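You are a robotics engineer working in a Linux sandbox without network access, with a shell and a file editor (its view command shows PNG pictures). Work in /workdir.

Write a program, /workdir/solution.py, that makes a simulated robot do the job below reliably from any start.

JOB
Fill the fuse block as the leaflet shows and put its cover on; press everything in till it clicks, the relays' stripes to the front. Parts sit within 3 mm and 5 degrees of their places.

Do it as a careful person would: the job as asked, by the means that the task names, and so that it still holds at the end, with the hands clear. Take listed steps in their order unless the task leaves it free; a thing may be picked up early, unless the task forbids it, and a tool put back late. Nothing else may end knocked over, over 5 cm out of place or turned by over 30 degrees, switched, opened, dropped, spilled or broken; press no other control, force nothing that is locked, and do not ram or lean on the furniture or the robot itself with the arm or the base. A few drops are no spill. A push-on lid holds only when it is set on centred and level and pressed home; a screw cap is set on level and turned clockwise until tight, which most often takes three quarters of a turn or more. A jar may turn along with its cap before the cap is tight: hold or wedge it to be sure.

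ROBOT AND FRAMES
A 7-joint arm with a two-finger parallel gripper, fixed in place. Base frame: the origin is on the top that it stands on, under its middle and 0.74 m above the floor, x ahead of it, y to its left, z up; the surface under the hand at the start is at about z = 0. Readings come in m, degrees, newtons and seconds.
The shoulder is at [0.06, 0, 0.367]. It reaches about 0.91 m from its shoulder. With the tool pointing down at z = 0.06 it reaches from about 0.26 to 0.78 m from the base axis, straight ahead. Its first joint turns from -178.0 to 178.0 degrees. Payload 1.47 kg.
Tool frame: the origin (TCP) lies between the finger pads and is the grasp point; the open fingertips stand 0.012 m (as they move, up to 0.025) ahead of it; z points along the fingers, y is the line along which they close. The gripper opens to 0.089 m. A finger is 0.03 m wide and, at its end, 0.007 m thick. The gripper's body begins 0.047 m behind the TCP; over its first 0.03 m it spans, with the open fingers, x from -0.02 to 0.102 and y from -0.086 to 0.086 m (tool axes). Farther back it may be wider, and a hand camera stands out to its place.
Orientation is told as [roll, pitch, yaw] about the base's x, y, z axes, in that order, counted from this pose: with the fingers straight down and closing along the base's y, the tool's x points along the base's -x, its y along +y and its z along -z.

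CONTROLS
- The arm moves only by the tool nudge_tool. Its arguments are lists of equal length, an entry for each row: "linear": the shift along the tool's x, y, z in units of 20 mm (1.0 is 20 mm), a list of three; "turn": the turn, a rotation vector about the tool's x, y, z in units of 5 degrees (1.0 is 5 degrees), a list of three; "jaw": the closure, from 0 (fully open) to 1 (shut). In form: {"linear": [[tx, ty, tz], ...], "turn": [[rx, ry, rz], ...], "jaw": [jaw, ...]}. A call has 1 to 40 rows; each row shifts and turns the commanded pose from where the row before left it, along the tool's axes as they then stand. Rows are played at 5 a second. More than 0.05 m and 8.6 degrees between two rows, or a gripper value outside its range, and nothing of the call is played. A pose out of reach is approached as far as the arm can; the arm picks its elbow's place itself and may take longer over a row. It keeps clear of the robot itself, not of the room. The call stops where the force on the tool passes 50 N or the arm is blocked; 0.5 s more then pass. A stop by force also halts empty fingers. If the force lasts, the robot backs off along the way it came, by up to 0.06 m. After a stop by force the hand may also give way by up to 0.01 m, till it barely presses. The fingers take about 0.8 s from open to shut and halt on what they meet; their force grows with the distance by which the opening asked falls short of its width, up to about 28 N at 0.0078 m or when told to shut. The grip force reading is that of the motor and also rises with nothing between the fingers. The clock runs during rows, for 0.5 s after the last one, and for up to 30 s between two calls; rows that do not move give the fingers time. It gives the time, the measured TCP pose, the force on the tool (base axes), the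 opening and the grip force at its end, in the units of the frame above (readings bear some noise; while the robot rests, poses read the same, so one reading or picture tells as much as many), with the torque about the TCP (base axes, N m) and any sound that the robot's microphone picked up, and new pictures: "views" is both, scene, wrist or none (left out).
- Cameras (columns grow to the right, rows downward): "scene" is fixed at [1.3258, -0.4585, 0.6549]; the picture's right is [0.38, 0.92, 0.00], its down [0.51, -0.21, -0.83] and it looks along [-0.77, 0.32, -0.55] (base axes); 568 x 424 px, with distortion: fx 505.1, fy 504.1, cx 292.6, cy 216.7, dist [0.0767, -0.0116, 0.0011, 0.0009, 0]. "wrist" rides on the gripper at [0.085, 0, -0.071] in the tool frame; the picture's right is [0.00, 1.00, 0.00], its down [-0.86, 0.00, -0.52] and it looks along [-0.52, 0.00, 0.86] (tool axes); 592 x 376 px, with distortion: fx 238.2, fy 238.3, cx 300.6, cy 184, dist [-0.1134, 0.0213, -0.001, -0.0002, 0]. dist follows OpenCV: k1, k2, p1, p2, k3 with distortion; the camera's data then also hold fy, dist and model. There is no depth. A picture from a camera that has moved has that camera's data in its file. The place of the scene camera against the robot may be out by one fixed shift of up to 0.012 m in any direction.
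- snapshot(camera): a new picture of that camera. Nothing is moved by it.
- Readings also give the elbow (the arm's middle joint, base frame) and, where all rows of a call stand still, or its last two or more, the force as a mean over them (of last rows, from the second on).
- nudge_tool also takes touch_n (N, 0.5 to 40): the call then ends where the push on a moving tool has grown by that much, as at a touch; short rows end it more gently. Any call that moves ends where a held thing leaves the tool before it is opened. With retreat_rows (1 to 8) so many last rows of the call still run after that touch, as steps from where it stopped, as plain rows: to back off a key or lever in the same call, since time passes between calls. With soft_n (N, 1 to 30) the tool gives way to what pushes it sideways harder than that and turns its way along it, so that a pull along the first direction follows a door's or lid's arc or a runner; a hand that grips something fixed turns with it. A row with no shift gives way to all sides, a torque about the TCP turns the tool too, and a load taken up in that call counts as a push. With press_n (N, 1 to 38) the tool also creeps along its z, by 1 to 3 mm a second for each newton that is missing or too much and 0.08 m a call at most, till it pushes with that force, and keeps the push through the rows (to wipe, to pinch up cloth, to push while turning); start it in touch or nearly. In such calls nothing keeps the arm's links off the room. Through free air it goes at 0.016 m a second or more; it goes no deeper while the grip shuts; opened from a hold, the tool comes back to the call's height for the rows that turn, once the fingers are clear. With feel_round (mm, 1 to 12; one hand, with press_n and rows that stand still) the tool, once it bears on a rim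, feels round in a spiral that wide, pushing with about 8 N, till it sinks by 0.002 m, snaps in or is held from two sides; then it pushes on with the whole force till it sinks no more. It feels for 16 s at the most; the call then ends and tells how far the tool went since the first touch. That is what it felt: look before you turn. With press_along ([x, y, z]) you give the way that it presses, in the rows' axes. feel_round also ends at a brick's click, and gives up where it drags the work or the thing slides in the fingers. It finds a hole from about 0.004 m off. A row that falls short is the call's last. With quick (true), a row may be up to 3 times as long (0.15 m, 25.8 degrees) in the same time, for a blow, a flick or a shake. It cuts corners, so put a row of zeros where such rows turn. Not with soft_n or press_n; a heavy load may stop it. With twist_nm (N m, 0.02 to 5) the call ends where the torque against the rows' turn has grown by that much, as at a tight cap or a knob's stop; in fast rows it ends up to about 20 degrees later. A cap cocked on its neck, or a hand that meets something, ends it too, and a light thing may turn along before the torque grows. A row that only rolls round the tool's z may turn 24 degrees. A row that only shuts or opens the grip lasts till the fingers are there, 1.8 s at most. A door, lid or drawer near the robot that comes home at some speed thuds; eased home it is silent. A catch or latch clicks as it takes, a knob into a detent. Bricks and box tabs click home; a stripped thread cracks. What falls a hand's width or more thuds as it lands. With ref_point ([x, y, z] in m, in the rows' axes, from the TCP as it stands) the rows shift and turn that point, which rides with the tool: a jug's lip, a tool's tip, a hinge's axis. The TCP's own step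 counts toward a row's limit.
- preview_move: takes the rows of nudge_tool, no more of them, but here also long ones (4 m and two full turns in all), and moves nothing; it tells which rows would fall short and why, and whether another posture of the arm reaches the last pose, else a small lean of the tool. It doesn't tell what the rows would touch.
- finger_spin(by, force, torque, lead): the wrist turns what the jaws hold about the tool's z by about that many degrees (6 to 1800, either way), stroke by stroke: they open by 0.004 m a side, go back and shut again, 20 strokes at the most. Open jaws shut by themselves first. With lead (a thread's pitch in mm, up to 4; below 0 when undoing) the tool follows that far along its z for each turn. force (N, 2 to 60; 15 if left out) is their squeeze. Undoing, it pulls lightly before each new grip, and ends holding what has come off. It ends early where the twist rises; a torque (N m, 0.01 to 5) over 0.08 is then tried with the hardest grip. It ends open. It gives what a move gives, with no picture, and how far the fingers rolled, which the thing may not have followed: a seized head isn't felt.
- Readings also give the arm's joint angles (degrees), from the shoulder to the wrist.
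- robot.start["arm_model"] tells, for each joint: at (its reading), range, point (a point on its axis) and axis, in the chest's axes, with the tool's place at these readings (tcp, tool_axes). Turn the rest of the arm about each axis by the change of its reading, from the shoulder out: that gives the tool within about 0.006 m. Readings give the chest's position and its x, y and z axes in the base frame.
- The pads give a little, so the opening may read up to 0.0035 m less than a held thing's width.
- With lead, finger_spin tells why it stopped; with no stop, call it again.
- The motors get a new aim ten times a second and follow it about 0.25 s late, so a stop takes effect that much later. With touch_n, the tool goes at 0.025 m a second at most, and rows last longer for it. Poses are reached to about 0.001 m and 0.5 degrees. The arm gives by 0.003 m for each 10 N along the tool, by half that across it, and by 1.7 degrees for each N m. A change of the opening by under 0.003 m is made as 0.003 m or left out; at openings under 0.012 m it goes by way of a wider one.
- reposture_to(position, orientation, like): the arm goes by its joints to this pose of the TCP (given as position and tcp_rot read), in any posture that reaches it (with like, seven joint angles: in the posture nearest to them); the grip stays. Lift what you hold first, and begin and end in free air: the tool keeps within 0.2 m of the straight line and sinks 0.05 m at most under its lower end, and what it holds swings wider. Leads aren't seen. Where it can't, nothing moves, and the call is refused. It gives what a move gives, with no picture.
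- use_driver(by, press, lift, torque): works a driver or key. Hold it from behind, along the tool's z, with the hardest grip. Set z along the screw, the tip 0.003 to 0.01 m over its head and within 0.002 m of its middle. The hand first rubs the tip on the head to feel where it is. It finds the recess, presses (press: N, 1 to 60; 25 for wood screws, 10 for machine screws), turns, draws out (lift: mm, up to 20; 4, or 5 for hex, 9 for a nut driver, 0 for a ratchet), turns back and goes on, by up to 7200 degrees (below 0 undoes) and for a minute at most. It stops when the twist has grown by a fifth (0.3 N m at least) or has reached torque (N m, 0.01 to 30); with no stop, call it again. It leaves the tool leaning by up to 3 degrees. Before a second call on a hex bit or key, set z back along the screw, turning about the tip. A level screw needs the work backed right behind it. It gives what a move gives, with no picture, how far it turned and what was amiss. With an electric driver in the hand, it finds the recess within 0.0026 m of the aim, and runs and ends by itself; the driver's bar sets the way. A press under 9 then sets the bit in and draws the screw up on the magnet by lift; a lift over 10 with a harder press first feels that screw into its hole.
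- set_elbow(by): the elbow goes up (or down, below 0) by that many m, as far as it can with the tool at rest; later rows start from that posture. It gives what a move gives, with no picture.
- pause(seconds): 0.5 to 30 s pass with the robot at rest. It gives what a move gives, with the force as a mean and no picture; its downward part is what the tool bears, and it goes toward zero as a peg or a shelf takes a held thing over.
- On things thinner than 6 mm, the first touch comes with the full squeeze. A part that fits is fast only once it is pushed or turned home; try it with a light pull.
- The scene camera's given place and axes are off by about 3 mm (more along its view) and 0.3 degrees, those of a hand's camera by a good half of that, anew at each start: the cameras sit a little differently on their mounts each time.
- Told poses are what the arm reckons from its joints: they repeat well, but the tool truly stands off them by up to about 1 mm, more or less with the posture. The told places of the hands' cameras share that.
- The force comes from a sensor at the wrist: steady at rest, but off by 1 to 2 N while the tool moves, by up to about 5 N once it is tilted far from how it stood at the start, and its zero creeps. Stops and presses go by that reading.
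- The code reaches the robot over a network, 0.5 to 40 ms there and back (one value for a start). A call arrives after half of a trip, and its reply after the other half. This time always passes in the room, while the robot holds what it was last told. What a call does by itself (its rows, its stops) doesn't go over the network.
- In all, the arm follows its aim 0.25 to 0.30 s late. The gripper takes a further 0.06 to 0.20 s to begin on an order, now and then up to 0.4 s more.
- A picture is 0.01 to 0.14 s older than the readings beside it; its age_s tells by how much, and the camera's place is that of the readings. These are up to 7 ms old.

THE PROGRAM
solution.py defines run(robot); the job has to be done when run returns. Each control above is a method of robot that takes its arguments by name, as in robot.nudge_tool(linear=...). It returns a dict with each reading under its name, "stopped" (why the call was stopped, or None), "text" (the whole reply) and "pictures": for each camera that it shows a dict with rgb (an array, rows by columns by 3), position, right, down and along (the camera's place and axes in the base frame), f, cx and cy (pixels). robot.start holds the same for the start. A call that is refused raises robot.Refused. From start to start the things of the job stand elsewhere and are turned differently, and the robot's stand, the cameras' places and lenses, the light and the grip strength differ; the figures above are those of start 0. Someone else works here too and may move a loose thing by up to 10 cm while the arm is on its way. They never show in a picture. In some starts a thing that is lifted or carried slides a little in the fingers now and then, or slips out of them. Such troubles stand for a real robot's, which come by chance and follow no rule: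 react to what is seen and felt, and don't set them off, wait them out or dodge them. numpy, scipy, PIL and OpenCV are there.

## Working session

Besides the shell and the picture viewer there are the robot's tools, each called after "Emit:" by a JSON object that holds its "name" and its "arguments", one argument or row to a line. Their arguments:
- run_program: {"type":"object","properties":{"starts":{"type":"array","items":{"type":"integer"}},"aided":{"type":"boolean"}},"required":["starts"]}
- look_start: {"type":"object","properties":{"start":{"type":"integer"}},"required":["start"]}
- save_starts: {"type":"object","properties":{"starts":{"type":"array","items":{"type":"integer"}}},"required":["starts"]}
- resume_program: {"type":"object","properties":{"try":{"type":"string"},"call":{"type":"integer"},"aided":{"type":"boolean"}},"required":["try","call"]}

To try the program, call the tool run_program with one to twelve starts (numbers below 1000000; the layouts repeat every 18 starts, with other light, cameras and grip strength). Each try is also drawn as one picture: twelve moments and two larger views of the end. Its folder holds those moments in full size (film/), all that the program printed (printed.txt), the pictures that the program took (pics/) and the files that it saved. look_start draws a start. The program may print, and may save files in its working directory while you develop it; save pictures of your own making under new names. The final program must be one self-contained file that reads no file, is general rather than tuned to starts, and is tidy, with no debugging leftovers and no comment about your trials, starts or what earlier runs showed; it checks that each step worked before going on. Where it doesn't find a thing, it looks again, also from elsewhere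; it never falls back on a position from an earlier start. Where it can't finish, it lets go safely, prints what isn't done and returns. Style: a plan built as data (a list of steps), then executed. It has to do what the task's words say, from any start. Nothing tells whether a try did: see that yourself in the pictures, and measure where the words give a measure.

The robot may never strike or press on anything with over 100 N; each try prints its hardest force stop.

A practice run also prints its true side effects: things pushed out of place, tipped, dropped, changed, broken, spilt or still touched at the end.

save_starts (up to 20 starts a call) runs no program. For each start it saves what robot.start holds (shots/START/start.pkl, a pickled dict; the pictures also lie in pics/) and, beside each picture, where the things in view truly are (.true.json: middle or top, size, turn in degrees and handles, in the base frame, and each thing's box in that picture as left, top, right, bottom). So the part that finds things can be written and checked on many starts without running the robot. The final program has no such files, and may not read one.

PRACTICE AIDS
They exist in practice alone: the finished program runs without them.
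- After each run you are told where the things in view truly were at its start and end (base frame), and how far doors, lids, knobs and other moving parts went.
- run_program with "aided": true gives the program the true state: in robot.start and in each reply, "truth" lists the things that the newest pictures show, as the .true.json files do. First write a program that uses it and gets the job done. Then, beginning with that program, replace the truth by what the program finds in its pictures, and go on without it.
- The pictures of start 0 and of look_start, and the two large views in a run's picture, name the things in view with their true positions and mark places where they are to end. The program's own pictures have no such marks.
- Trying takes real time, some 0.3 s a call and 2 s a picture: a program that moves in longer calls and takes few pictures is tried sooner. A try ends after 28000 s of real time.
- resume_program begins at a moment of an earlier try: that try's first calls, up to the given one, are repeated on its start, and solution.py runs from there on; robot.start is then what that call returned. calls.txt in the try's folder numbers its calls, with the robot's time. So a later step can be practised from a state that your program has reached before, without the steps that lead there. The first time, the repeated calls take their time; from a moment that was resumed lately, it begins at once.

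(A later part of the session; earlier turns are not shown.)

View /workdir/v/a.png

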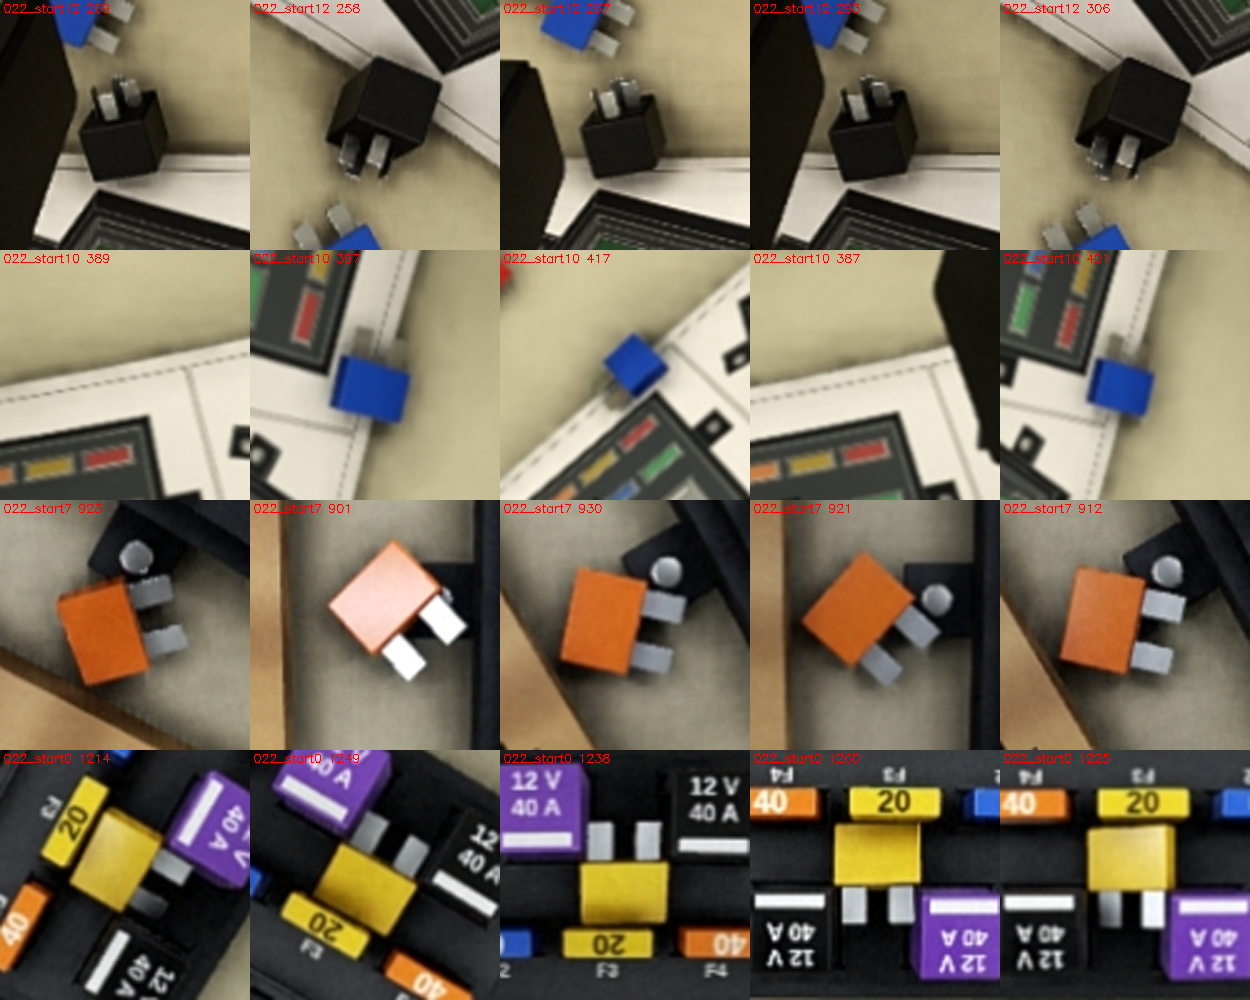

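```bash
cd /workdir && ls && wc -l src/*.py && cat dev/build.sh
```

```text
core.py
dev
good_021.py
pics
runs
shots
solution.py
src
start0
v
   154 src/1_geometry.py
   232 src/2_models.py
   439 src/3_planner.py
    89 src/4_arm.py
   281 src/5_picture.py
   387 src/6_parts.py
   178 src/7_worker.py
   351 src/8_handling.py
  2111 total
#!/bin/sh
cd /workdir; cat src/[0-9]_*.py > core.py
if [ -n "$1" ]; then cat core.py "$@" > solution.py; fi
```

```bash
cd /workdir && cat src/5_picture.py
```

```text
# ---------------------------------------------------------------- pictures

class Picture:
    """A picture with its camera. tool and opening are given for the hand's camera."""

    def __init__(self, shot, pose, tool=None, opening=None):
        self.shot, self.pose, self.tool, self.opening = shot, pose, tool, opening
        self.rgb = np.array(shot['rgb'], np.float32)
        self.focal = np.array([shot['f'], shot.get('fy', shot['f'])])
        self.centre = np.array([shot['cx'], shot['cy']])
        self.lens = np.array(shot.get('dist', np.zeros(5)), float)
        rows, columns = (np.arange(0.5, size, 2) for size in self.rgb.shape[:2])
        self.rays = np.float32(self.ray(np.dstack(np.meshgrid(columns, rows)))).transpose(2, 0, 1).copy()
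        self.hand = np.zeros(self.rgb.shape[:2], bool) if tool is None else self.hand_mask()
        self.slopes, self.shares = {}, {}

    @property
    def eye(self):
        return self.pose[:3, 3]

    def remounted(self, mount):
        return Picture(self.shot, self.tool @ mount, self.tool, self.opening)

    def project(self, points, pose=None):
        local = apply(inverse(self.pose if pose is None else pose), points)
        x, y = np.moveaxis(local[..., :2] / np.maximum(local[..., 2:], 1), -1, 0)
        k1, k2, p1, p2, k3 = self.lens
        r = np.minimum(x * x + y * y, 3)
        gain = 1 + r * (k1 + r * (k2 + r * k3))
        x, y = np.clip(x, -20, 20), np.clip(y, -20, 20)
        return np.stack([x * gain + 2 * p1 * x * y + p2 * (r + 2 * x * x),
                         y * gain + 2 * p2 * x * y + p1 * (r + 2 * y * y)], -1) * self.focal + self.centre

    def ray(self, pixels):
        pixels = np.asarray(pixels, float)
        flat = cv2.undistortPointsIter(((pixels - self.centre) / self.focal).reshape(-1, 1, 2), np.eye(3), self.lens,
                                       None, None, (cv2.TERM_CRITERIA_COUNT, 20, 0)).reshape(pixels.shape)
        return np.concatenate([flat, np.ones_like(flat[..., :1])], -1) @ self.pose[:3, :3].T

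    def hit(self, pixels, z):
        """Where the pixels' rays meet the level plane at height z."""
        ray = self.ray(pixels)
        return self.eye + ray * (z - self.eye[2]) / np.minimum(ray[..., 2:], -1e-3)

    def without_hand(self, image):
        image = np.array(image, np.float32)
        image[self.hand] = np.nan
        return image

    def sample(self, points, image=None):
        """The image's values at points in space; NaN outside of the picture and behind the hand."""
        return lookup(self.without_hand(self.rgb if image is None else image), self.project(points))

    def flatten(self, plane, half, step, image=None):
        """The picture as it lies on the x-y plane of a frame; columns follow x and rows follow y."""
        x, y = np.meshgrid(*(np.arange(-round(h / step), round(h / step) + 1) * step for h in half))
        return self.sample(apply(plane, np.dstack([x, y, 0 * x])), image)

    def gradients(self, sigma):
        """The colour gradients along columns and rows, relative to the local brightness; NaN behind the hand."""
        if sigma not in self.slopes:
            smooth, light = blur(self.rgb, sigma), blur(brightness(self.rgb), 4)[..., None] + 25
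            self.slopes[sigma] = [self.without_hand(np.gradient(smooth, axis=axis) / light) for axis in (1, 0)]
        return self.slopes[sigma]

    def covered(self, boxes, extra=0.0):
        """The pixels in which the boxes, grown by extra, stand in front of the table."""
        mask = np.zeros(self.rays.shape[1:], bool)
        for box in boxes:
            half = np.float32(np.array(box.half) + box.rounding + extra)[:, None, None]
            eye = np.float32(apply(inverse(box.pose), self.eye))[:, None, None]
            pace = 1 / (np.tensordot(np.float32(box.pose[:3, :3].T), self.rays, 1) + np.float32(1e-9))
            enter, leave = (-eye * pace - half * np.abs(pace)).max(0), (-eye * pace + half * np.abs(pace)).min(0)
            mask |= (enter < leave) & (leave > 0) & (self.eye[2] + enter * self.rays[2] > -1)
        return cv2.resize(np.uint8(mask), self.rgb.shape[1::-1], interpolation=cv2.INTER_NEAREST) > 0

    def hand_mask(self):
        finger = [slab((-15, 15), (0, 7.5), (-16, 0)), slab((-15, 15), (0, 13), (-50, -14)),
                  slab((-15, 15), (-1, 24), (-62, -35)), slab((-12, 12), (-4, 46), (-90, -50))]
        boxes = [slab((-33, 33), (-62, 62), (-120, -48))]
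        for turn in (0, 180):
            boxes += [box.at(level(0, 0, 0, turn) @ level(0, self.opening / 2, tip_z(self.opening))) for box in finger]
        return self.covered([box.at(self.tool) for box in boxes], 0.8)


def lookup(image, pixels):
    rows = pixels.astype(np.float32).reshape(len(pixels), -1, 2)
    values = cv2.remap(image, rows, None, cv2.INTER_LINEAR, borderValue=(np.nan,) * 3)
    return values.reshape(pixels.shape[:-1] + image.shape[2:])


def brightness(rgb):
    return rgb.mean(-1)


def blur(image, sigma):
    return cv2.GaussianBlur(np.asarray(image, np.float32), (0, 0), sigma)


def peak(scores):
    """The highest score and its (column, row), refined between pixels."""
    _, best, _, (column, row) = cv2.minMaxLoc(scores)
    place = np.array([column, row], float)
    for axis, line, i in ((0, scores[row], column), (1, scores[:, column], row)):
        if 0 < i < len(line) - 1:
            place[axis] += (line[i + 1] - line[i - 1]) / (2 * (2 * best - line[i + 1] - line[i - 1]) + 1e-9)
    return best, place


def stencil(patches, half, step, yaw=0.0):
    """An image, laid out as Picture.flatten does it, that is 1 within the rectangles (x, y, width, depth)."""
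    x, y = np.meshgrid(*(np.arange(-round(h / step), round(h / step) + 1) * step for h in half))
    x, y, _ = np.moveaxis(np.dstack([x, y, 0 * x]) @ rot(2, yaw), -1, 0)
    image = np.zeros(x.shape, np.float32)
    for px, py, width, depth in patches:
        inside = np.clip(np.minimum(width / 2 - np.abs(x - px), depth / 2 - np.abs(y - py)) / step + 0.5, 0, 1)
        image = np.maximum(image, inside.astype(np.float32))
    return image


def footprint(box, extra=0.0):
    return (*box.pose[:2, 3], 2 * (box.half[0] + extra), 2 * (box.half[1] + extra))


# ---------------------------------------------------------------- finding the block

def blade_slots(places):
    return [(x + side * 8.28, y, 9.4, 2.2) for x, y in places for side in (-1, 1)]


BLOCK_SLOTS = blade_slots((s.x, s.y) for s in FUSE_SOCKETS) + [
    (s.x + x, s.y + y, width, depth) for s in RELAY_SOCKETS
    for x, y, width, depth in ((-8.55, 0, 2.2, 7.8), (8.55, 0, 2.2, 7.8), (0, 8.55, 7.8, 2.2), (0, -7.6, 2.2, 7.8))]


def rough_bench(picture):
    """The best match for a dark block between two wooden holders: (score up to 1, bench pose)."""
    step, plane, half = 5.0, level(250, 0, 20), (950, 950)
    hue, saturation, value = np.moveaxis(cv2.cvtColor(picture.rgb, cv2.COLOR_RGB2HSV), -1, 0)
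    dark = value < 0.45 * np.percentile(value, 75)
    wood = (hue > 14) & (hue < 40) & (saturation > 0.4) & ~dark
    maps = [np.nan_to_num(picture.flatten(plane, half, step, mask)) for mask in (dark, wood, wood)]
    best = (0.0, None)
    for yaw in range(0, 360, 4):
        scores = []
        for seen, box in zip(maps, (BLOCK[0], FUSE_HOLDER, RELAY_HOLDER)):
            inner, outer = (stencil([footprint(box, extra)], (310, 310), step, yaw) for extra in (0, 25))
            scores.append(cv2.filter2D(seen, -1, inner / inner.sum() - (outer - inner) / (outer - inner).sum()))
        score, place = peak(np.minimum(scores[0], 1.4 * scores[1] + scores[2]) * 0.4 + 0.2 * sum(scores))
        if score > best[0]:
            best = (score, level(*(place * step - half + plane[:2, 3]), 0, yaw))
    return best


def match_pattern(picture, plane, slots, reach=16.0):
    """Lays the whole pattern of slots on the picture: (correlation, corrected plane)."""
    step = 0.5
    half = np.abs(np.array(slots)[:, :2]).max(0).round() + 8
    light = np.log(picture.flatten(plane, half + reach, step, brightness(picture.rgb)) + 10)
    light = np.nan_to_num(light, nan=float(np.nanmin(light)))
    darker = np.minimum(cv2.morphologyEx(blur(light, 1), cv2.MORPH_BLACKHAT, np.ones((11, 11))), 0.7)
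    best = (0.0, plane)
    for yaw in np.arange(-5, 5.1, 0.5):
        score, place = peak(cv2.matchTemplate(darker, blur(stencil(slots, half, step, yaw), 1.2), cv2.TM_CCOEFF_NORMED))
        if score > best[0]:
            best = (score, plane @ level(*(place * step - reach), 0, yaw))
    return best


def match_slots(picture, plane, slots):
    """Rows of (x, y, column, row) for the slots that are plainly seen near where the plane puts them."""
    step, reach, rows, grey = 0.2, 1.6, [], brightness(picture.rgb)
    for x, y, width, depth in slots:
        here, half = plane @ level(x, y), np.array([width, depth]) / 2 + 1.3
        half = np.round(half / step) * step
        sight = picture.eye - here[:3, 3]
        patch = picture.flatten(here, half + reach, step, grey)
        if np.isnan(patch).any() or sight[2] < 0.8 * np.linalg.norm(sight):
            continue
        template = -blur(stencil([(0, 0, width, depth)], half, step), 3)
        score, place = peak(cv2.matchTemplate(patch, template, cv2.TM_CCOEFF_NORMED))
        shift = place * step - reach
        if score > 0.65 and np.abs(shift).max() < reach - step:
            rows.append((x, y, *picture.project(apply(here, (*shift, 0)))))
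    return np.array(rows).reshape(-1, 4)


def calibrate(pictures, bench, mount):
    """Fits the block, the fuse holder and the camera's mount to the slots seen in several pictures.

    Each picture may have been taken a little off its told place. Returns the three poses and the number of
    block slots that agree with them.
    """
    holder = bench @ level(*FUSE_HOLDER.pose[:2, 3])
    patterns = ((bench, DECK_Z, BLOCK_SLOTS), (holder, HOLDER_Z, blade_slots(HOLDER_SLOTS)))
    seen = []
    for (number, picture), (which, (pose, z, slots)) in itertools.product(enumerate(pictures), enumerate(patterns)):
        if np.isfinite(picture.sample(pose[None, :3, 3] + Z * z)).all():
            score, plane = match_pattern(picture, moved(pose, Z * z), slots)
            rows = match_slots(picture, plane, slots) if score > 0.25 else []
            if len(rows) > 3:
                seen.append((number, which, np.column_stack([rows[:, :2], np.full(len(rows), z)]), rows[:, 2:]))

    def unpack(v):
        block = bench @ level(*v[:4])
        return block, block @ level(*FUSE_HOLDER.pose[:2, 3]) @ level(*v[4:6]), nudged(mount, v[6:12])

    def errors(v):
        poses, slack = unpack(v), v[12:].reshape(-1, 3)
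        cameras = [moved(picture.tool, shift) @ poses[2] for picture, shift in zip(pictures, slack)]
        return [pictures[number].project(apply(poses[which], points), cameras[number]) - pixels
                for number, which, points, pixels in seen]

    doubt = np.r_[50, 50, 0.25, 20, 1, 1, [1.5] * 3, [0.15] * 3, [0.5, 0.5, 0.3] * len(pictures)]
    fit = least_squares(lambda v: np.concatenate([e.ravel() for e in errors(v)] + [0.5 * v / doubt]), 0 * doubt,
                        x_scale=doubt, loss='soft_l1', f_scale=0.6)
    agreeing = sum((np.linalg.norm(e, axis=1) < 1.2).sum() for e, entry in zip(errors(fit.x), seen) if entry[1] == 0)
    return (*unpack(fit.x), agreeing)


# ---------------------------------------------------------------- the leaflet

PLAN_VIEW = level(126, 71)
HUES = {'red': 358, 'orange': 24, 'yellow': 48, 'green': 130, 'blue': 222, 'purple': 273}


def locate_leaflet(pictures, bench):
    """Fits the sheet's border, which is whiter than the table: (score up to 1, pose)."""
    foot = [(x, 6, 0, 1) for x in np.linspace(-200, 200, 21)]
    sides = [(-210 * inward, y, inward, 0) for inward in (1, -1) for y in np.linspace(12, 100, 8)]
    border = np.array(foot + sides, float)
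    pairs = apply(SHEET_PLANE, [np.column_stack([border[:, :2] + by * border[:, 2:], np.zeros(len(border))])
                                for by in (4, -4)])
    blues = [np.log(blur(picture.rgb[..., 2], 0.7) + 20) for picture in pictures]

    def scores(guesses):
        turned = np.einsum('mij,snj->msni', rot(2, guesses[:, 2]), pairs)
        points = apply(bench, turned + (guesses * (1, 1, 0))[:, None, None])
        steps = -np.diff([picture.sample(points, blue) for picture, blue in zip(pictures, blues)], axis=2)[:, :, 0]
        count = np.maximum(np.isfinite(steps).sum((0, 2)), len(border) * 0.7)
        return np.nansum(np.clip(steps / 0.2, -0.5, 1), axis=(0, 2)) / count

    best = np.array([30.0, 205.0, 0.0])
    for reach, step in (((210, 90, 14), (30, 3, 1)), ((150, 9, 1.5), (3, 1.5, 0.5)), ((4, 3, 0.6), (1, 0.5, 0.2))):
        guesses = best + grid(*(np.arange(-r, r + s / 2, s) for r, s in zip(reach, step)))
        merit = scores(guesses)
        best = guesses[merit >= merit.max() - 0.003].mean(0) if step[0] == 1 else guesses[merit.argmax()]
    return merit.max(), bench @ level(best[0], best[1], 0, best[2])


def hue_distance(hue, colour):
    return np.abs((hue - HUES[colour] + 180) % 360 - 180)


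def read_plan_view(picture, leaflet):
    """Reads the leaflet's view from above: (the paper's colour, the colour for each socket), or None."""
    step, reach, half = 0.5, 20, np.array([62, 47])
    plane = leaflet @ SHEET_PLANE @ PLAN_VIEW
    dark = np.nan_to_num(picture.flatten(plane, half + reach, step, -brightness(picture.rgb)), nan=-picture.rgb.max())
    score, place, scale = max(((*peak(cv2.matchTemplate(dark, stencil([(0, 0, 182 * scale, 131 * scale)], half, step),
                                                        cv2.TM_CCOEFF_NORMED)), scale)
                               for scale in np.arange(0.5, 0.66, 0.01)), key=lambda match: match[0])
    plane = plane @ level(*(place * step - reach))

    def colour_at(xs, ys):
        return np.median(picture.sample(apply(plane, grid(xs, ys, (0,)) * scale)), axis=0)

    paper = colour_at(range(-80, 81, 10), (-78, 74))
    seen = np.array([colour_at(s.x + np.linspace(-8, 8, 9), s.y + np.linspace(-1, 1, 3) * s.kind.half[1] / 3)
                     for s in SOCKETS])
    if score < 0.6 or np.isnan(seen).any() or np.isnan(paper).any():
        return None
    hue, saturation, value = cv2.cvtColor(np.float32(seen / paper)[None], cv2.COLOR_RGB2HSV)[0].T
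    colours = {}
    for socket, h, s, v in zip(SOCKETS, hue, saturation, value):
        choices = [colour for colour in HUES if KIND_OF[colour] is socket.kind]
        plain = socket.kind is RELAY and s < 0.2
        colours[socket] = ('grey' if v > 0.35 else 'black') if plain else min(choices, key=lambda c: hue_distance(h, c))
    return paper / paper.mean(), colours
```

```bash
cd /workdir && cat src/6_parts.py
```

```text
# ---------------------------------------------------------------- seeing the parts

def box_edges(box, weight=1.0):
    """Rows of (start, end, two adjoining faces, weight). A face is its normal times its width beside the edge."""
    half, rows = np.array(box.half), []
    for axis, a, b in itertools.product(range(3), (-1, 1), (-1, 1)):
        along, u, v = np.eye(3)[[axis, (axis + 1) % 3, (axis + 2) % 3]]
        middle = box.pose[:3, 3] + (a * u + b * v) * half
        rows.append(np.r_[middle - along * half, middle + along * half, 2 * a * u * (half @ v), 2 * b * v * (half @ u),
                          weight * np.sqrt(2 * half[axis])])
    return rows


def blade_edges(x, y, across, width, top, length):
    side, down, face = np.array(across) * width / 2, -Z * length, np.cross(across, Z) * width
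    root = np.array([x, y, top])
    left, right = root - side, root + side
    ends = [(left, left + down), (right, right + down), (left + down, right + down)]
    return [np.r_[a, b, face, -face, 0.7 * np.sqrt(np.linalg.norm(b - a))] for a, b in ends]


BODY_EDGES = {FUSE: np.array(box_edges(FUSE.body)), RELAY: np.array(box_edges(RELAY.body)),
              COVER: np.array(box_edges(COVER.body, 1.5) + box_edges(COVER.below))}
PIN_EDGES = {
    FUSE: np.vstack([blade_edges(x, 0, X, 8, -10.8, 12.7) for x in (-8.25, 8.25)]),
    RELAY: np.vstack([blade_edges(x, y, across, 6.3, -12.5, 11)
                      for x, y, across in ((-8.55, 0, Y), (8.55, 0, Y), (0, 8.55, X), (0, -7.6, Y))]),
    COVER: np.zeros((0, 13))}
EDGE_SAMPLES = np.linspace(0.12, 0.88, 6)[:, None]


def edge_support(picture, kind, poses, pins=True, sigma=0.8):
    """For each pose: the weighted sum of the contrast along the part's visible edges, and the sum of the weights."""
    edges = np.vstack([BODY_EDGES[kind], PIN_EDGES[kind]]) if pins else BODY_EDGES[kind]
    points = edges[:, None, :3] + EDGE_SAMPLES * (edges[:, None, 3:6] - edges[:, None, :3])
    axes, places = poses[:, :3, :3], poses[:, :3, 3]
    sight = np.einsum('mji,mj->mi', axes, picture.eye - places)[:, None] - points.mean(1)
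    facing = np.maximum((sight * edges[:, 6:9]).sum(2), (sight * edges[:, 9:12]).sum(2))
    weights = np.clip(facing * picture.focal[0] / (sight ** 2).sum(2) / 4, 0, 1) * edges[:, 12]
    pixels = picture.project(apply_each(poses, points.reshape(-1, 3)).reshape(-1, *points.shape))
    course = pixels[:, :, -1:] - pixels[:, :, :1]
    course /= np.linalg.norm(course, axis=3, keepdims=True) + 1e-6
    by_column, by_row = (lookup(gradient, pixels) for gradient in picture.gradients(sigma))
    across = by_column * course[..., 1:] - by_row * course[..., :1]
    valid = np.isfinite(across[..., 0])
    if pins and kind is not COVER:
        first = len(BODY_EDGES[kind])
        faces = np.array([-1, 1])[:, None, None, None, None] * (kind.half + 0.5)
        bounds = (faces - points[first:]) / (sight[:, first:, None] + 1e-9)
        valid[:, first:] &= np.maximum(bounds.min(0).max(3), 0) > bounds.max(0).min(3)
    halves = np.where(valid[..., None], across, 0).reshape(*weights.shape, 2, 3, 3).sum(3)
    counts = valid.reshape(*weights.shape, 2, 3).sum(3)
    contrast = np.linalg.norm(halves, axis=3) / np.maximum(counts, 1) * (sigma + 0.7) / 1.5
    weights = weights[..., None] * counts / 6
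    return (weights * contrast / (contrast + 0.07)).sum((1, 2)), weights.sum((1, 2))


def colour_share(picture, colour, poses):
    """For each pose: the share of points just within the body's edges that show its colour."""
    kind = KIND_OF[colour]
    edges = BODY_EDGES[kind][:12]
    points = (edges[:, None, :3] + EDGE_SAMPLES * (edges[:, None, 3:6] - edges[:, None, :3])).reshape(-1, 3)
    points *= 1 - 1.0 / kind.half
    shares = lookup(picture.shares[colour], picture.project(apply_each(poses, points)))
    return np.nan_to_num(shares, nan=0.7).mean(1)


def evidence(pictures, colour, poses, **options):
    """Grows with each edge that is seen; falls with each that is missing, and where the colour is."""
    total = 0.0
    for picture in pictures:
        support, weight = edge_support(picture, KIND_OF[colour], poses, **options)
        total += support - 0.3 * weight
        if colour in picture.shares:
            total += (15 if colour == 'grey' else 35) * (colour_share(picture, colour, poses) - 1)
    return total


def clarity(picture, kind, pose):
    """The mean contrast (0 to 1) along the body's edges."""
    support, weight = edge_support(picture, kind, pose[None], pins=False)
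    return float(support[0] / max(weight[0], 8))


def varied(pose, changes):
    """Copies of a pose, shifted and turned about its origin; changes are given along the base's axes."""
    poses = np.tile(pose, (len(changes), 1, 1))
    poses[:, :3, 3] += changes[:, :3]
    poses[:, :3, :3] = Rotation.from_rotvec(np.radians(changes[:, 3:])).as_matrix() @ pose[:3, :3]
    return poses


def refine(pictures, colour, pose, doubt, rounds=6, count=70, **options):
    """Improves a part's pose within the doubt (three shifts, three turns) by sampling: (evidence, pose)."""
    random, doubt = np.random.default_rng(0), np.array(doubt, float)
    mean, spread = np.zeros(6), np.diag(doubt ** 2)
    for _ in range(rounds):
        changes = np.vstack([mean, random.multivariate_normal(mean, spread, count)]) * (doubt > 0)
        merit = evidence(pictures, colour, varied(pose, changes), **options)
        costs = 0.1 * ((changes / (doubt + 1e-9)) ** 2).sum(1) - merit
        best = changes[np.argsort(costs)[:count // 7]]
        mean, spread = best.mean(0), 0.75 * np.cov(best.T) + 0.25 * spread
    poses = varied(pose, mean[None])
    return float(evidence(pictures, colour, poses, **options)[0]), poses[0]


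def top_match(picture, colour, pose):
    """How well (up to 1) the picture shows a relay's stripe and lettering where the pose puts them."""
    step, half = 0.5, np.array([12.5, 13])
    seen = picture.flatten(pose @ level(0, 0, RELAY.half[2]), half + 2.5, step)
    tone = np.median(seen, axis=(0, 1))
    if np.isnan(seen).any() or colour not in HUES and np.ptp(tone) > 0.33 * tone.max() + 6:
        return 0.0
    stripe = stencil([(0, -10.3, 22.4, 4.2)], half, step)
    lettering = stencil([(0, 8.1, 15, 5.6), (0, -0.6, 16, 5.6)], half, step)
    template = 0.6 * stripe - lettering if colour == 'grey' else stripe + 0.5 * lettering
    return float(cv2.matchTemplate(seen[..., 1], blur(template, 1.5), cv2.TM_CCOEFF_NORMED).max())


def ground_z(world, place):
    """The height of whatever fixed thing lies under a place."""
    local = apply(inverse(world.bench), place)[:2]
    return max([0.0] + [2 * box.half[2] for box in FIXTURES
                        if box is not TABS and (np.abs(local - box.pose[:2, 3]) < box.half[:2]).all()])


def racked(world, pictures, colour, pixel):
    """The pose of a part that is seen at a pixel of the first picture, if it stands in one of the holders."""
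    kind = KIND_OF[colour]
    origin, places = {RELAY: (world.bench, RELAY_RACK), FUSE: (world.holder, HOLDER_SLOTS), COVER: (None, [])}[kind]
    for x, y in places:
        pose = origin @ level(x, y, HOLDER_Z + kind.half[2])
        if np.linalg.norm(pictures[0].hit(pixel, pose[2, 3] + 3)[:2] - pose[:2, 3]) < 12:
            pose = max(directions(pictures, colour, pose), key=lambda fit: fit[0])[1]
            return pose if any(convincing(picture, colour, pose) for picture in pictures) else None
    return None


def resting_guesses(world, picture, kind, pixel, upended=False):
    """Ways in which a part that is seen at a pixel may rest; their yaw is still open."""
    guesses = []
    for axes in USUAL_RESTS[kind] + [INVERTED, ON_EDGE] * upended:
        height = kind.resting_z(axes)
        for ground in (0.0, kind.seat_z + 1 - height) if kind is COVER else (0.0, HOLDER_Z):
            place = picture.hit(pixel, ground + height + 0.3 * kind.half @ np.abs(axes[2])) * (1, 1, 0)
            if abs(ground_z(world, place) - ground) < (12 if kind is COVER else 5) or ground == 0:
                guesses.append(frame(place + Z * (ground + height), axes))
    return guesses


def fit_part(pictures, colour, guesses):
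    """The best of the guesses in every direction: (its lead over any other way of resting, pose)."""
    fits, shifts = [], np.arange(-7.5, 8, 2.5)
    for guess in guesses:
        span = 90 if KIND_OF[colour] is RELAY and rest_of(guess) != 'lying' else 180
        for first in range(0, span, 45):
            poses = varied(guess, grid(shifts, shifts, (0,), (0,), (0,), np.arange(first, first + 45, 7.5)))
            rough = poses[evidence(pictures, colour, poses, pins=False, sigma=1.6).argmax()]
            _, pose = refine(pictures, colour, rough, (1.5, 1.5, 0, 0, 0, 5), pins=False, rounds=4)
            fits += directions(pictures, colour, pose)
    fits.sort(key=lambda fit: -fit[0])
    others = [merit for merit, pose in fits if np.linalg.norm(turn_between(pose, fits[0][1])) > 40]
    return fits[0][0] - max(others, default=0.0), fits[0][1]


def directions(pictures, colour, pose):
    """(evidence, pose) for each way round in which a body with this outline may be meant."""
    kind = KIND_OF[colour]
    if rest_of(pose) == 'lying':
        rolls = range(0, 360, 90) if kind is RELAY else (0,)
        return [(evidence(pictures, colour, np.array([turned @ level(0, 0, 0, roll) for roll in rolls])).max(), turned)
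                for turned in (pose, pose @ frame(axes=rot(1, 180)))]
    merit = evidence(pictures, colour, pose[None], pins=False)[0]
    if kind is not RELAY or rest_of(pose) == 'inverted':
        return [(merit, pose)]
    return [(merit + 20 * sum(max(top_match(picture, colour, turned) - 0.5, -0.1) for picture in pictures), turned)
            for turned in (pose @ level(0, 0, 0, turn) for turn in range(0, 360, 90))]


def colour_masks(picture, world):
    """For each colour of a part, the pixels that show it on the table; and the pixels that may show a loose part."""
    rgb = blur(picture.rgb / world.white, 0.7)
    hue, saturation, value = np.moveaxis(cv2.cvtColor(rgb, cv2.COLOR_RGB2HSV), -1, 0)
    table = picture.covered([WORK_TOP.at(world.bench)])
    seated = [box for part in world.parts if part.seated for box in part.boxes()]
    table &= ~picture.hand & ~picture.covered(world.furniture(), 3)
    free = table & ~picture.covered(seated, 3)
    block = picture.covered([box.at(world.bench) for box in BLOCK + COLLARS + [TABS]], 2)
    wood = picture.covered([box.at(world.bench) for box in (FUSE_HOLDER, RELAY_HOLDER)], 2)
    bare = free & ~block & ~wood
    if bare.sum() < 500:
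        return {}, free
    tone, tint = np.median(value[bare]), np.median(saturation[bare])
    vivid = saturation * (value + 10) / tone
    masks = {colour: (hue_distance(hue, colour) < 26) & (saturation > 0.17) & (vivid > 0.13)
             for colour in ('green', 'blue', 'purple')}
    masks['blue'] &= saturation > 0.35
    masks['red'] = (hue_distance(hue, 'red') < 12) & (saturation > 0.17) & (vivid > 0.15)
    warm = vivid > tint + 0.17
    masks['orange'], masks['yellow'] = warm & (hue > 10) & (hue < 36), warm & (hue >= 36) & (hue < 66)
    masks['black'] = (value < 0.3 * tone) & (saturation < 0.4) & ~block
    blueness = blur(np.log((rgb[..., 2] + 10) / (rgb[..., :2].mean(2) + 10)), 1.2)
    bare &= (saturation < tint + 0.15) & (value > 0.5 * tone)
    around = blur(blueness * bare, 30) / (blur(bare, 30) + 1e-6)
    neutral = (blueness > around + 0.4 * tint) & (blueness < 0.2) & (saturation < 0.2)
    masks['grey'] = neutral & (value > 0.35 * tone) & ~block
    picture.shares = {colour: picture.without_hand(blur(masks[colour], 0.8)) for colour in (*HUES, 'grey')}
    for colour in ('orange', 'yellow'):
        masks[colour] &= ~wood | (saturation > 0.8) & (value > 0.8 * tone)
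    return {colour: mask & table for colour, mask in masks.items()}, free


def blobs(world, picture, masks, free):
    """(colour, middle pixel) of each patch that is seen whole and has about the size of a part."""
    found, furniture = [], picture.covered(world.furniture(), 3) & ~picture.hand
    for colour, mask in masks.items():
        hidden = np.pad(~(free | furniture) if colour in HUES else ~free, 1, constant_values=True)
        rim = cv2.dilate(np.uint8(hidden), np.ones((3, 3)))[1:-1, 1:-1] > 0
        gap, speck = {'black': (5, 3), 'grey': (3, 5)}.get(colour, (3, 3))
        mask = cv2.morphologyEx(np.uint8(mask & free), cv2.MORPH_CLOSE, np.ones((gap, gap)))
        mask = cv2.morphologyEx(mask, cv2.MORPH_OPEN, np.ones((speck, speck)))
        count, labels, stats, middles = cv2.connectedComponentsWithStats(mask)
        cut = np.bincount(labels[rim], minlength=count)
        for area, pixel, border in zip(stats[1:, cv2.CC_STAT_AREA], middles[1:], cut[1:]):
            corner, right, down = picture.hit(pixel + np.array([(0, 0), (1, 0), (0, 1)]), 20)
            sight = corner - picture.eye
            size = area * abs(np.cross(right - corner, down - corner) @ sight) / np.linalg.norm(sight)
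            if (np.linalg.norm(sight) < min(520, -2 * sight[2]) and border < 0.7 * np.sqrt(area)
                    and 200 < size < (1100 if KIND_OF[colour] is FUSE else 1900)):
                found.append((colour, pixel))
    return found


def convincing(picture, colour, pose):
    """Whether a picture shows a part of that colour at that pose."""
    kind = KIND_OF[colour]
    if colour in ('grey', 'black') and rest_of(pose) == 'standing':
        return top_match(picture, colour, pose) > 0.5
    share = colour_share(picture, colour, pose[None])[0] if colour in picture.shares else None
    if share is None:
        return clarity(picture, kind, pose) > (0.55 if kind is COVER else 0.62)
    return clarity(picture, kind, pose) > 0.5 and share > (0.5 if colour == 'grey' else 0.4)


def recognise(world, picture, colour, pixel):
    """The part that a patch of colour belongs to, or None. The cover is known by its black handle."""
    pose = racked(world, [picture], colour, pixel)
    if pose is not None:
        return Part(colour, pose, np.linalg.norm(picture.eye - pose[:3, 3]))
    for name in ('clear', colour) if colour == 'black' else (colour,):
        pose = fit_part([picture], name, resting_guesses(world, picture, KIND_OF[name], pixel))[1]
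        part = Part(name, pose, np.linalg.norm(picture.eye - pose[:3, 3]))
        if convincing(picture, name, pose) and Obstacles(world.fixtures()).gap(part.shell()) > -7:
            return part
    return None


def in_plain_view(world, picture, free, part):
    pixels = np.round(picture.project(part.kind.body.at(part.pose).corners(6))).astype(int)
    sight = picture.eye - part.place
    if (pixels < 0).any() or (pixels >= free.shape[::-1]).any() or np.linalg.norm(sight) > min(450, 1.5 * sight[2]):
        return False
    line = balls_of(np.linspace(part.place + Z * 5, picture.eye, 60))
    return free[pixels[:, 1], pixels[:, 0]].all() and Obstacles(world.boxes(without=part)).gap(line) > 0


def is_phantom(world, part, coloured):
    """Whether a part would be inside the cover, or is only the shaded side of one of the coloured parts."""
    if part.kind is COVER:
        return False
    covers = [other.boxes()[1] for other in world.parts if other.kind is COVER]
    if covers and Obstacles(covers).gap(balls_of([part.place])) <= 0:
        return True
    return part.colour not in HUES and any(Obstacles(part.boxes()).gap(other.shell()) < -4 for other in coloured)


def observe(world, picture):
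    """Brings the list of loose parts up to date with a picture."""
    masks, free = colour_masks(picture, world)
    unseen, coloured = [part for part in world.parts if not part.seated], []
    for colour, pixel in blobs(world, picture, masks, free):
        seen = recognise(world, picture, colour, pixel)
        if seen is None:
            continue
        coloured += [seen] if colour in HUES else []
        alike = (part for part in world.parts if part.colour == seen.colour)
        known = next((part for part in alike if apart(part.pose, seen.pose) < 20), None)
        if known is None:
            world.parts.append(seen)
        elif known in unseen:
            unseen.remove(known)
            known.sightings += 1
            if seen.range < known.range or apart(known.pose, seen.pose) > 8 and seen.range < 300:
                known.pose, known.range, known.leaning = seen.pose, seen.range, False
    for part in unseen:
        if masks and in_plain_view(world, picture, free, part):
            pose = refine([picture], part.colour, part.pose, (1, 1, 0, 0, 0, 2), rounds=3)[1]
            if part.sightings < 2 or clarity(picture, part.kind, pose) < 0.58:
                world.parts.remove(part)
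    world.parts[:] = [part for part in world.parts if part.seated or not is_phantom(world, part, coloured)]


def stray_patch(world, picture, colour, swept):
    """Points on a part of a colour that lies on the block, or rests in a way that was not recognised; or None.

    swept: places where such a patch was pushed before. One that is still there may only be a shadow.
    """
    masks, free = colour_masks(picture, world)
    block = picture.covered([box.at(world.bench) for box in BLOCK[1:]], -1) & free
    if not masks or colour not in HUES and block.sum() < 500:
        return None
    if colour in HUES:
        alike = [part for part in world.parts if part.colour in HUES and hue_distance(HUES[part.colour], colour) < 35]
        mask = masks[colour] & ~picture.covered([box for part in alike for box in part.boxes()], 2.5)
    else:
        light = blur(brightness(picture.rgb), 0.7)
        contrast = np.log((light + 5) / (np.median(light[block]) + 5))
        mask = block & (contrast > 0.7 if colour == 'grey' else contrast < -0.45)
    size = 3 if colour in HUES else 9
    count, labels = cv2.connectedComponents(cv2.morphologyEx(np.uint8(mask), cv2.MORPH_OPEN, np.ones((size, size))))
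    best, most = None, 0.0
    for label in range(1, count):
        pixels = np.argwhere(labels == label)[:, ::-1]
        on_block = ground_z(world, picture.hit(pixels.mean(0), STRAY_Z)) >= DECK_Z
        points = picture.hit(pixels, STRAY_Z if on_block else 10)
        sight = picture.eye - points.mean(0)
        area = len(points) * sight[2] ** 2 / picture.focal.prod()
        merit = area / 3 ** sum(np.linalg.norm(points.mean(0) - place) < 8 for place in swept)
        sized = area > 70 and (on_block or np.ptp(points, axis=0).max() < 45)
        if sized and merit > most and sight[2] > 0.75 * np.linalg.norm(sight):
            best, most = points[::1 + len(points) // 60], merit
    return best


def leaning_cover(world, pictures, near):
    """The pose of a cover that has fallen on something, from its dark handle and its edges; or None."""
    points = grid(range(-140, 141, 4), range(-140, 141, 4), range(50, 111, 5)) + near * (1, 1, 0)
    darkness = []
    for picture in pictures:
        light = np.log(brightness(picture.rgb) + 10)
        darkness.append(picture.sample(points.reshape(-1, 13, 3), blur(light, 14) - blur(light, 3)).ravel())
    darkness = np.sort(np.nan_to_num(darkness, nan=0.25), axis=0)[:2].sum(0)
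    darkness[Obstacles(world.boxes()).gaps(balls_of(points)) < 12] = -np.inf
    fits = []
    for _ in range(5):
        place = points[darkness.argmax()]
        darkness[np.linalg.norm(points - place, axis=1) < 30] = -np.inf
        for yaw in range(0, 180, 30):
            pose = level(*place, yaw)
            for sigma, doubt in ((4, (4, 4, 6, 14, 14, 12)), (2, (2, 2, 3, 5, 5, 4)), (0.8, (1, 1, 1.5, 2, 2, 1.5))):
                merit, pose = refine(pictures, 'clear', pose, doubt, count=140, sigma=sigma)
            fits.append((merit, pose))
    pose = max(fits, key=lambda fit: fit[0])[1]
    clear = sum(clarity(picture, COVER, pose) > 0.6 for picture in pictures)
    return pose if clear >= 2 and rest_of(pose) == 'standing' else None


def measure(world, pictures, part):
    """Fits a part to close pictures, and tells whether the way it rests is beyond doubt."""
    pixel = pictures[0].project(part.place)
    pose = racked(world, pictures, part.colour, pixel)
    if pose is not None:
        part.pose, part.leaning = pose, False
        return True
    guesses = resting_guesses(world, pictures[0], part.kind, pixel, upended=part.kind is FUSE)
    lead, pose = fit_part(pictures, part.colour, guesses)
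    merit, part.pose = refine(pictures, part.colour, pose, (0.7, 0.7, 0, 0, 0, 1.5), pins=part.kind is FUSE)
    crowded = Obstacles(world.boxes(without=part)).gap(part.shell()) < 3
    part.leaning, part.range = bool(part.place[2] > 20 and rest_of(part.pose) == 'lying'), 0.0
    if crowded and len(pictures) > 1 and part.kind is not COVER and not part.upended:
        fits = [refine(pictures, part.colour, moved(part.pose, Z * rise), (1.5, 1.5, 2, 10, 10, 4), rounds=9, count=140)
                for rise in (0, 3, 7)]
        tilted, pose = max(fits, key=lambda fit: fit[0])
        differs = pose[2, 3] > part.place[2] + 1.5 or np.linalg.norm(turn_between(part.pose, pose)) > 8
        if tilted > merit + 2 and differs:
            part.pose, part.leaning = pose, True
    return lead > 2.5 and not crowded


def still_there(picture, colour, pose):
    """A lenient check for a part that stands between the fingers and is partly hidden by them."""
    edges = clarity(picture, KIND_OF[colour], pose)
    if colour in picture.shares and colour != 'grey':
        return edges > 0.6 or colour_share(picture, colour, pose[None])[0] > 0.35
    return edges > 0.4
```

```bash
cd /workdir && cat src/7_worker.py
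```

```text
# ---------------------------------------------------------------- looking

SURVEY = [(330, 0), (60, 0), (-230, 40), (-130, -140)]
WIDER_SURVEY = [(150, -200), (-330, -120), (-280, 190), (0, 140), (250, 180), (420, -150), (-100, -280), (480, 80)]
LEEWAY = np.array([0, 25, -25])
UNDER_STAND = [(120, -100, 0), (120, 50, 0), (120, 190, 0), (0, 190, 0), (0, -110, 0)]


class Looker:
    """Moves the hand through free air and finds out where things are."""

    def __init__(self, robot):
        self.robot, self.arm, self.world = robot, Arm(robot), World()
        self.held, self.grasp = None, None
        self.pictures, self.layout = [], {}

    def swing(self, joints):
        """Goes to a posture, in smaller pieces where the robot refuses. A posture that it keeps refusing is barred."""
        if self.arm.swing(joints):
            return True
        if self.arm.stopped:
            raise Trouble(f'the arm was stopped: {self.arm.stopped}')
        if np.abs(joints - self.arm.joints).max() < 15:
            self.world.barred.append(joints)
            return False
        return self.swing((self.arm.joints + joints) / 2) and self.swing(joints)

    def travel(self, joints):
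        for _ in range(4):
            planner = Planner(self.world, self.held)
            load = hand_balls(max(self.arm.opening, self.arm.width))
            if self.held:
                load = np.vstack([load, planner.load(self.grasp)])
            route = planner.path(self.arm.joints, joints, load)
            if route is None:
                break
            if all(self.swing(waypoint) for waypoint in route):
                return
        self.world.barred.append(joints)
        raise Trouble('the arm found no way')

    def view(self, target, distance, **options):
        """A picture of a point from about that distance, or None where there is no such view."""
        views = Planner(self.world).viewpoints(target, distance, self.arm.mount, self.arm.joints, **options)
        for joints in itertools.islice(views, 4):
            try:
                self.travel(joints)
            except Trouble:
                continue
            self.arm.grip(FULL_OPENING)
            return self.arm.picture()
        return None

    def look_at(self, target, distance, **options):
        picture = self.view(target, distance, **options)
        if picture:
            observe(self.world, picture)
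        return picture

    def on_bench(self, x, y, z=0.0):
        return apply(self.world.bench, (x, y, z))

    def overviews(self):
        """Pictures that may show the block: those at hand first, then some from high places round the robot."""
        scene = self.robot.start['pictures']['scene']
        yield Picture(scene, camera_pose(scene))
        yield self.arm.picture()
        for bearing in (0, 50, -50, 100, -100):
            self.world.bench = None
            yield self.view(rot(2, bearing) @ (450, 0, 330), 200)

    def find_block(self):
        self.arm.shift(Z * max(0.0, 370 - self.arm.pose[2, 3]), step=30)
        for overview in filter(None, self.overviews()):
            score, self.world.bench = rough_bench(overview)
            if score > 0.35 and self.measure_block():
                return
        raise Trouble('the block was not found')

    def measure_block(self):
        """Fits the block and the camera's mount to close pictures taken from different sides."""
        picture = self.view(self.on_bench(-40, -20), 340)
        score, bench = rough_bench(picture) if picture else (0, None)
        if score < 0.35:
            return False
        self.world.bench, self.pictures = bench, [picture]
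        first = heading_of(-picture.tool[:3, 0])
        for x, y, turn in ((-110, 10, 0), (0, 0, 90), (20, 0, 180), (-60, 0, 270), (0, 0, 45), (0, 0, 225)):
            picture = self.view(self.on_bench(x, y, DECK_Z), 170, headings=first + turn + LEEWAY, slants=(0, 15))
            self.pictures += [picture] if picture else []
            if len(self.pictures) >= 4 and self.adjust():
                return True
        return False

    def adjust(self):
        """Fits the block and the camera's mount to all pictures so far, and tells whether they agree."""
        bench, holder, mount, agreeing = calibrate(self.pictures, self.world.bench, self.arm.told_mount)
        if agreeing >= 40:
            self.world.bench, self.world.holder, self.arm.mount = bench, holder, mount
            self.pictures = [picture.remounted(mount) for picture in self.pictures]
        return agreeing >= 40

    def read_leaflet(self):
        fan = heading_of(self.world.bench[:, 1]) + np.array([0, 30, -30, 60, -60])
        for x in (30, -140, 200, -50, 110):
            picture = self.view(self.on_bench(x, 130, 90), 260, headings=fan, slants=(30, 45, 15))
            self.pictures += [picture] if picture else []
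            score, leaflet = locate_leaflet(self.pictures, self.world.bench)
            if score < 0.9:
                continue
            self.world.leaflet = leaflet
            panel = leaflet @ SHEET_PLANE @ PLAN_VIEW
            for slants in ((45, 30), (30, 15)):
                picture = self.view(panel[:3, 3] + panel[:3, 2] * 20, 190, headings=fan, slants=slants)
                reading = picture and read_plan_view(picture, leaflet)
                if reading:
                    self.world.white, self.layout = reading
                    return
            self.world.leaflet = None
        raise Trouble('the leaflet could not be read')

    def survey(self):
        self.pictures += filter(None, [self.view(self.on_bench(x, y), 340) for x, y in SURVEY])
        self.adjust()
        for picture in self.pictures:
            observe(self.world, picture)

    def inspect(self, part):
        """Measures a part from close by, and tells whether it is there."""
        pictures, options = [], {}
        for _ in range(3):
            picture = self.look_at(part.place, 260 if part.kind is COVER else 190, **options)
            if part not in self.world.parts:
                return False
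            if picture:
                pictures.append(picture)
                if measure(self.world, pictures, part) and convincing(picture, part.colour, part.pose):
                    return True
                options = {'headings': heading_of(-picture.tool[:3, 0]) + np.array([90, -90, 60, -60, 120, -120, 180]),
                           'slants': (25, 15, 35)}
                if len(pictures) > 1 and sum(convincing(seen, part.colour, part.pose) for seen in pictures) > 1:
                    return True
        if any(convincing(seen, part.colour, part.pose) for seen in pictures):
            return True
        self.world.parts.remove(part)
        return False

    def find_leaning_cover(self, near):
        """The cover if it lies askew on something round a place, else None."""
        self.world.parts = [part for part in self.world.parts if part.kind is not COVER]
        views = (self.view(near * (1, 1, 0) + Z * 60, 260, headings=side + LEEWAY, slants=(15, 30))
                 for side in (0, 90, 180, 270))
        pictures = list(filter(None, views))
        pose = leaning_cover(self.world, pictures, near) if len(pictures) > 1 else None
        if pose is None:
            return None
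        cover = Part('clear', pose, 0.0, 2, leaning=True)
        self.world.parts.append(cover)
        seated = min(apart(pose, seat) for seat in self.world.seats(COVER_SEAT)) < 6
        return cover if pose[2, 3] > COVER.resting_z(STANDING) + 4 and not seated else None

    def find(self, colour, near):
        """A loose part of a colour, freshly measured, or None. It is sought round a place first, then everywhere."""
        everywhere = [self.on_bench(x, y) for x, y in SURVEY + WIDER_SURVEY]
        for target in [None, near, *everywhere, *np.array(UNDER_STAND), *everywhere[3::-1]]:
            if target is not None:
                self.look_at(target * (1, 1, 0), 300)
            for _ in range(4):
                loose = [part for part in self.world.parts if part.colour == colour and not part.seated]
                if not loose:
                    break
                part = min(loose, key=lambda part: np.linalg.norm(part.place - near) + 300 / part.sightings ** 2)
                near = part.place
                if self.inspect(part):
                    return part
        return None
```

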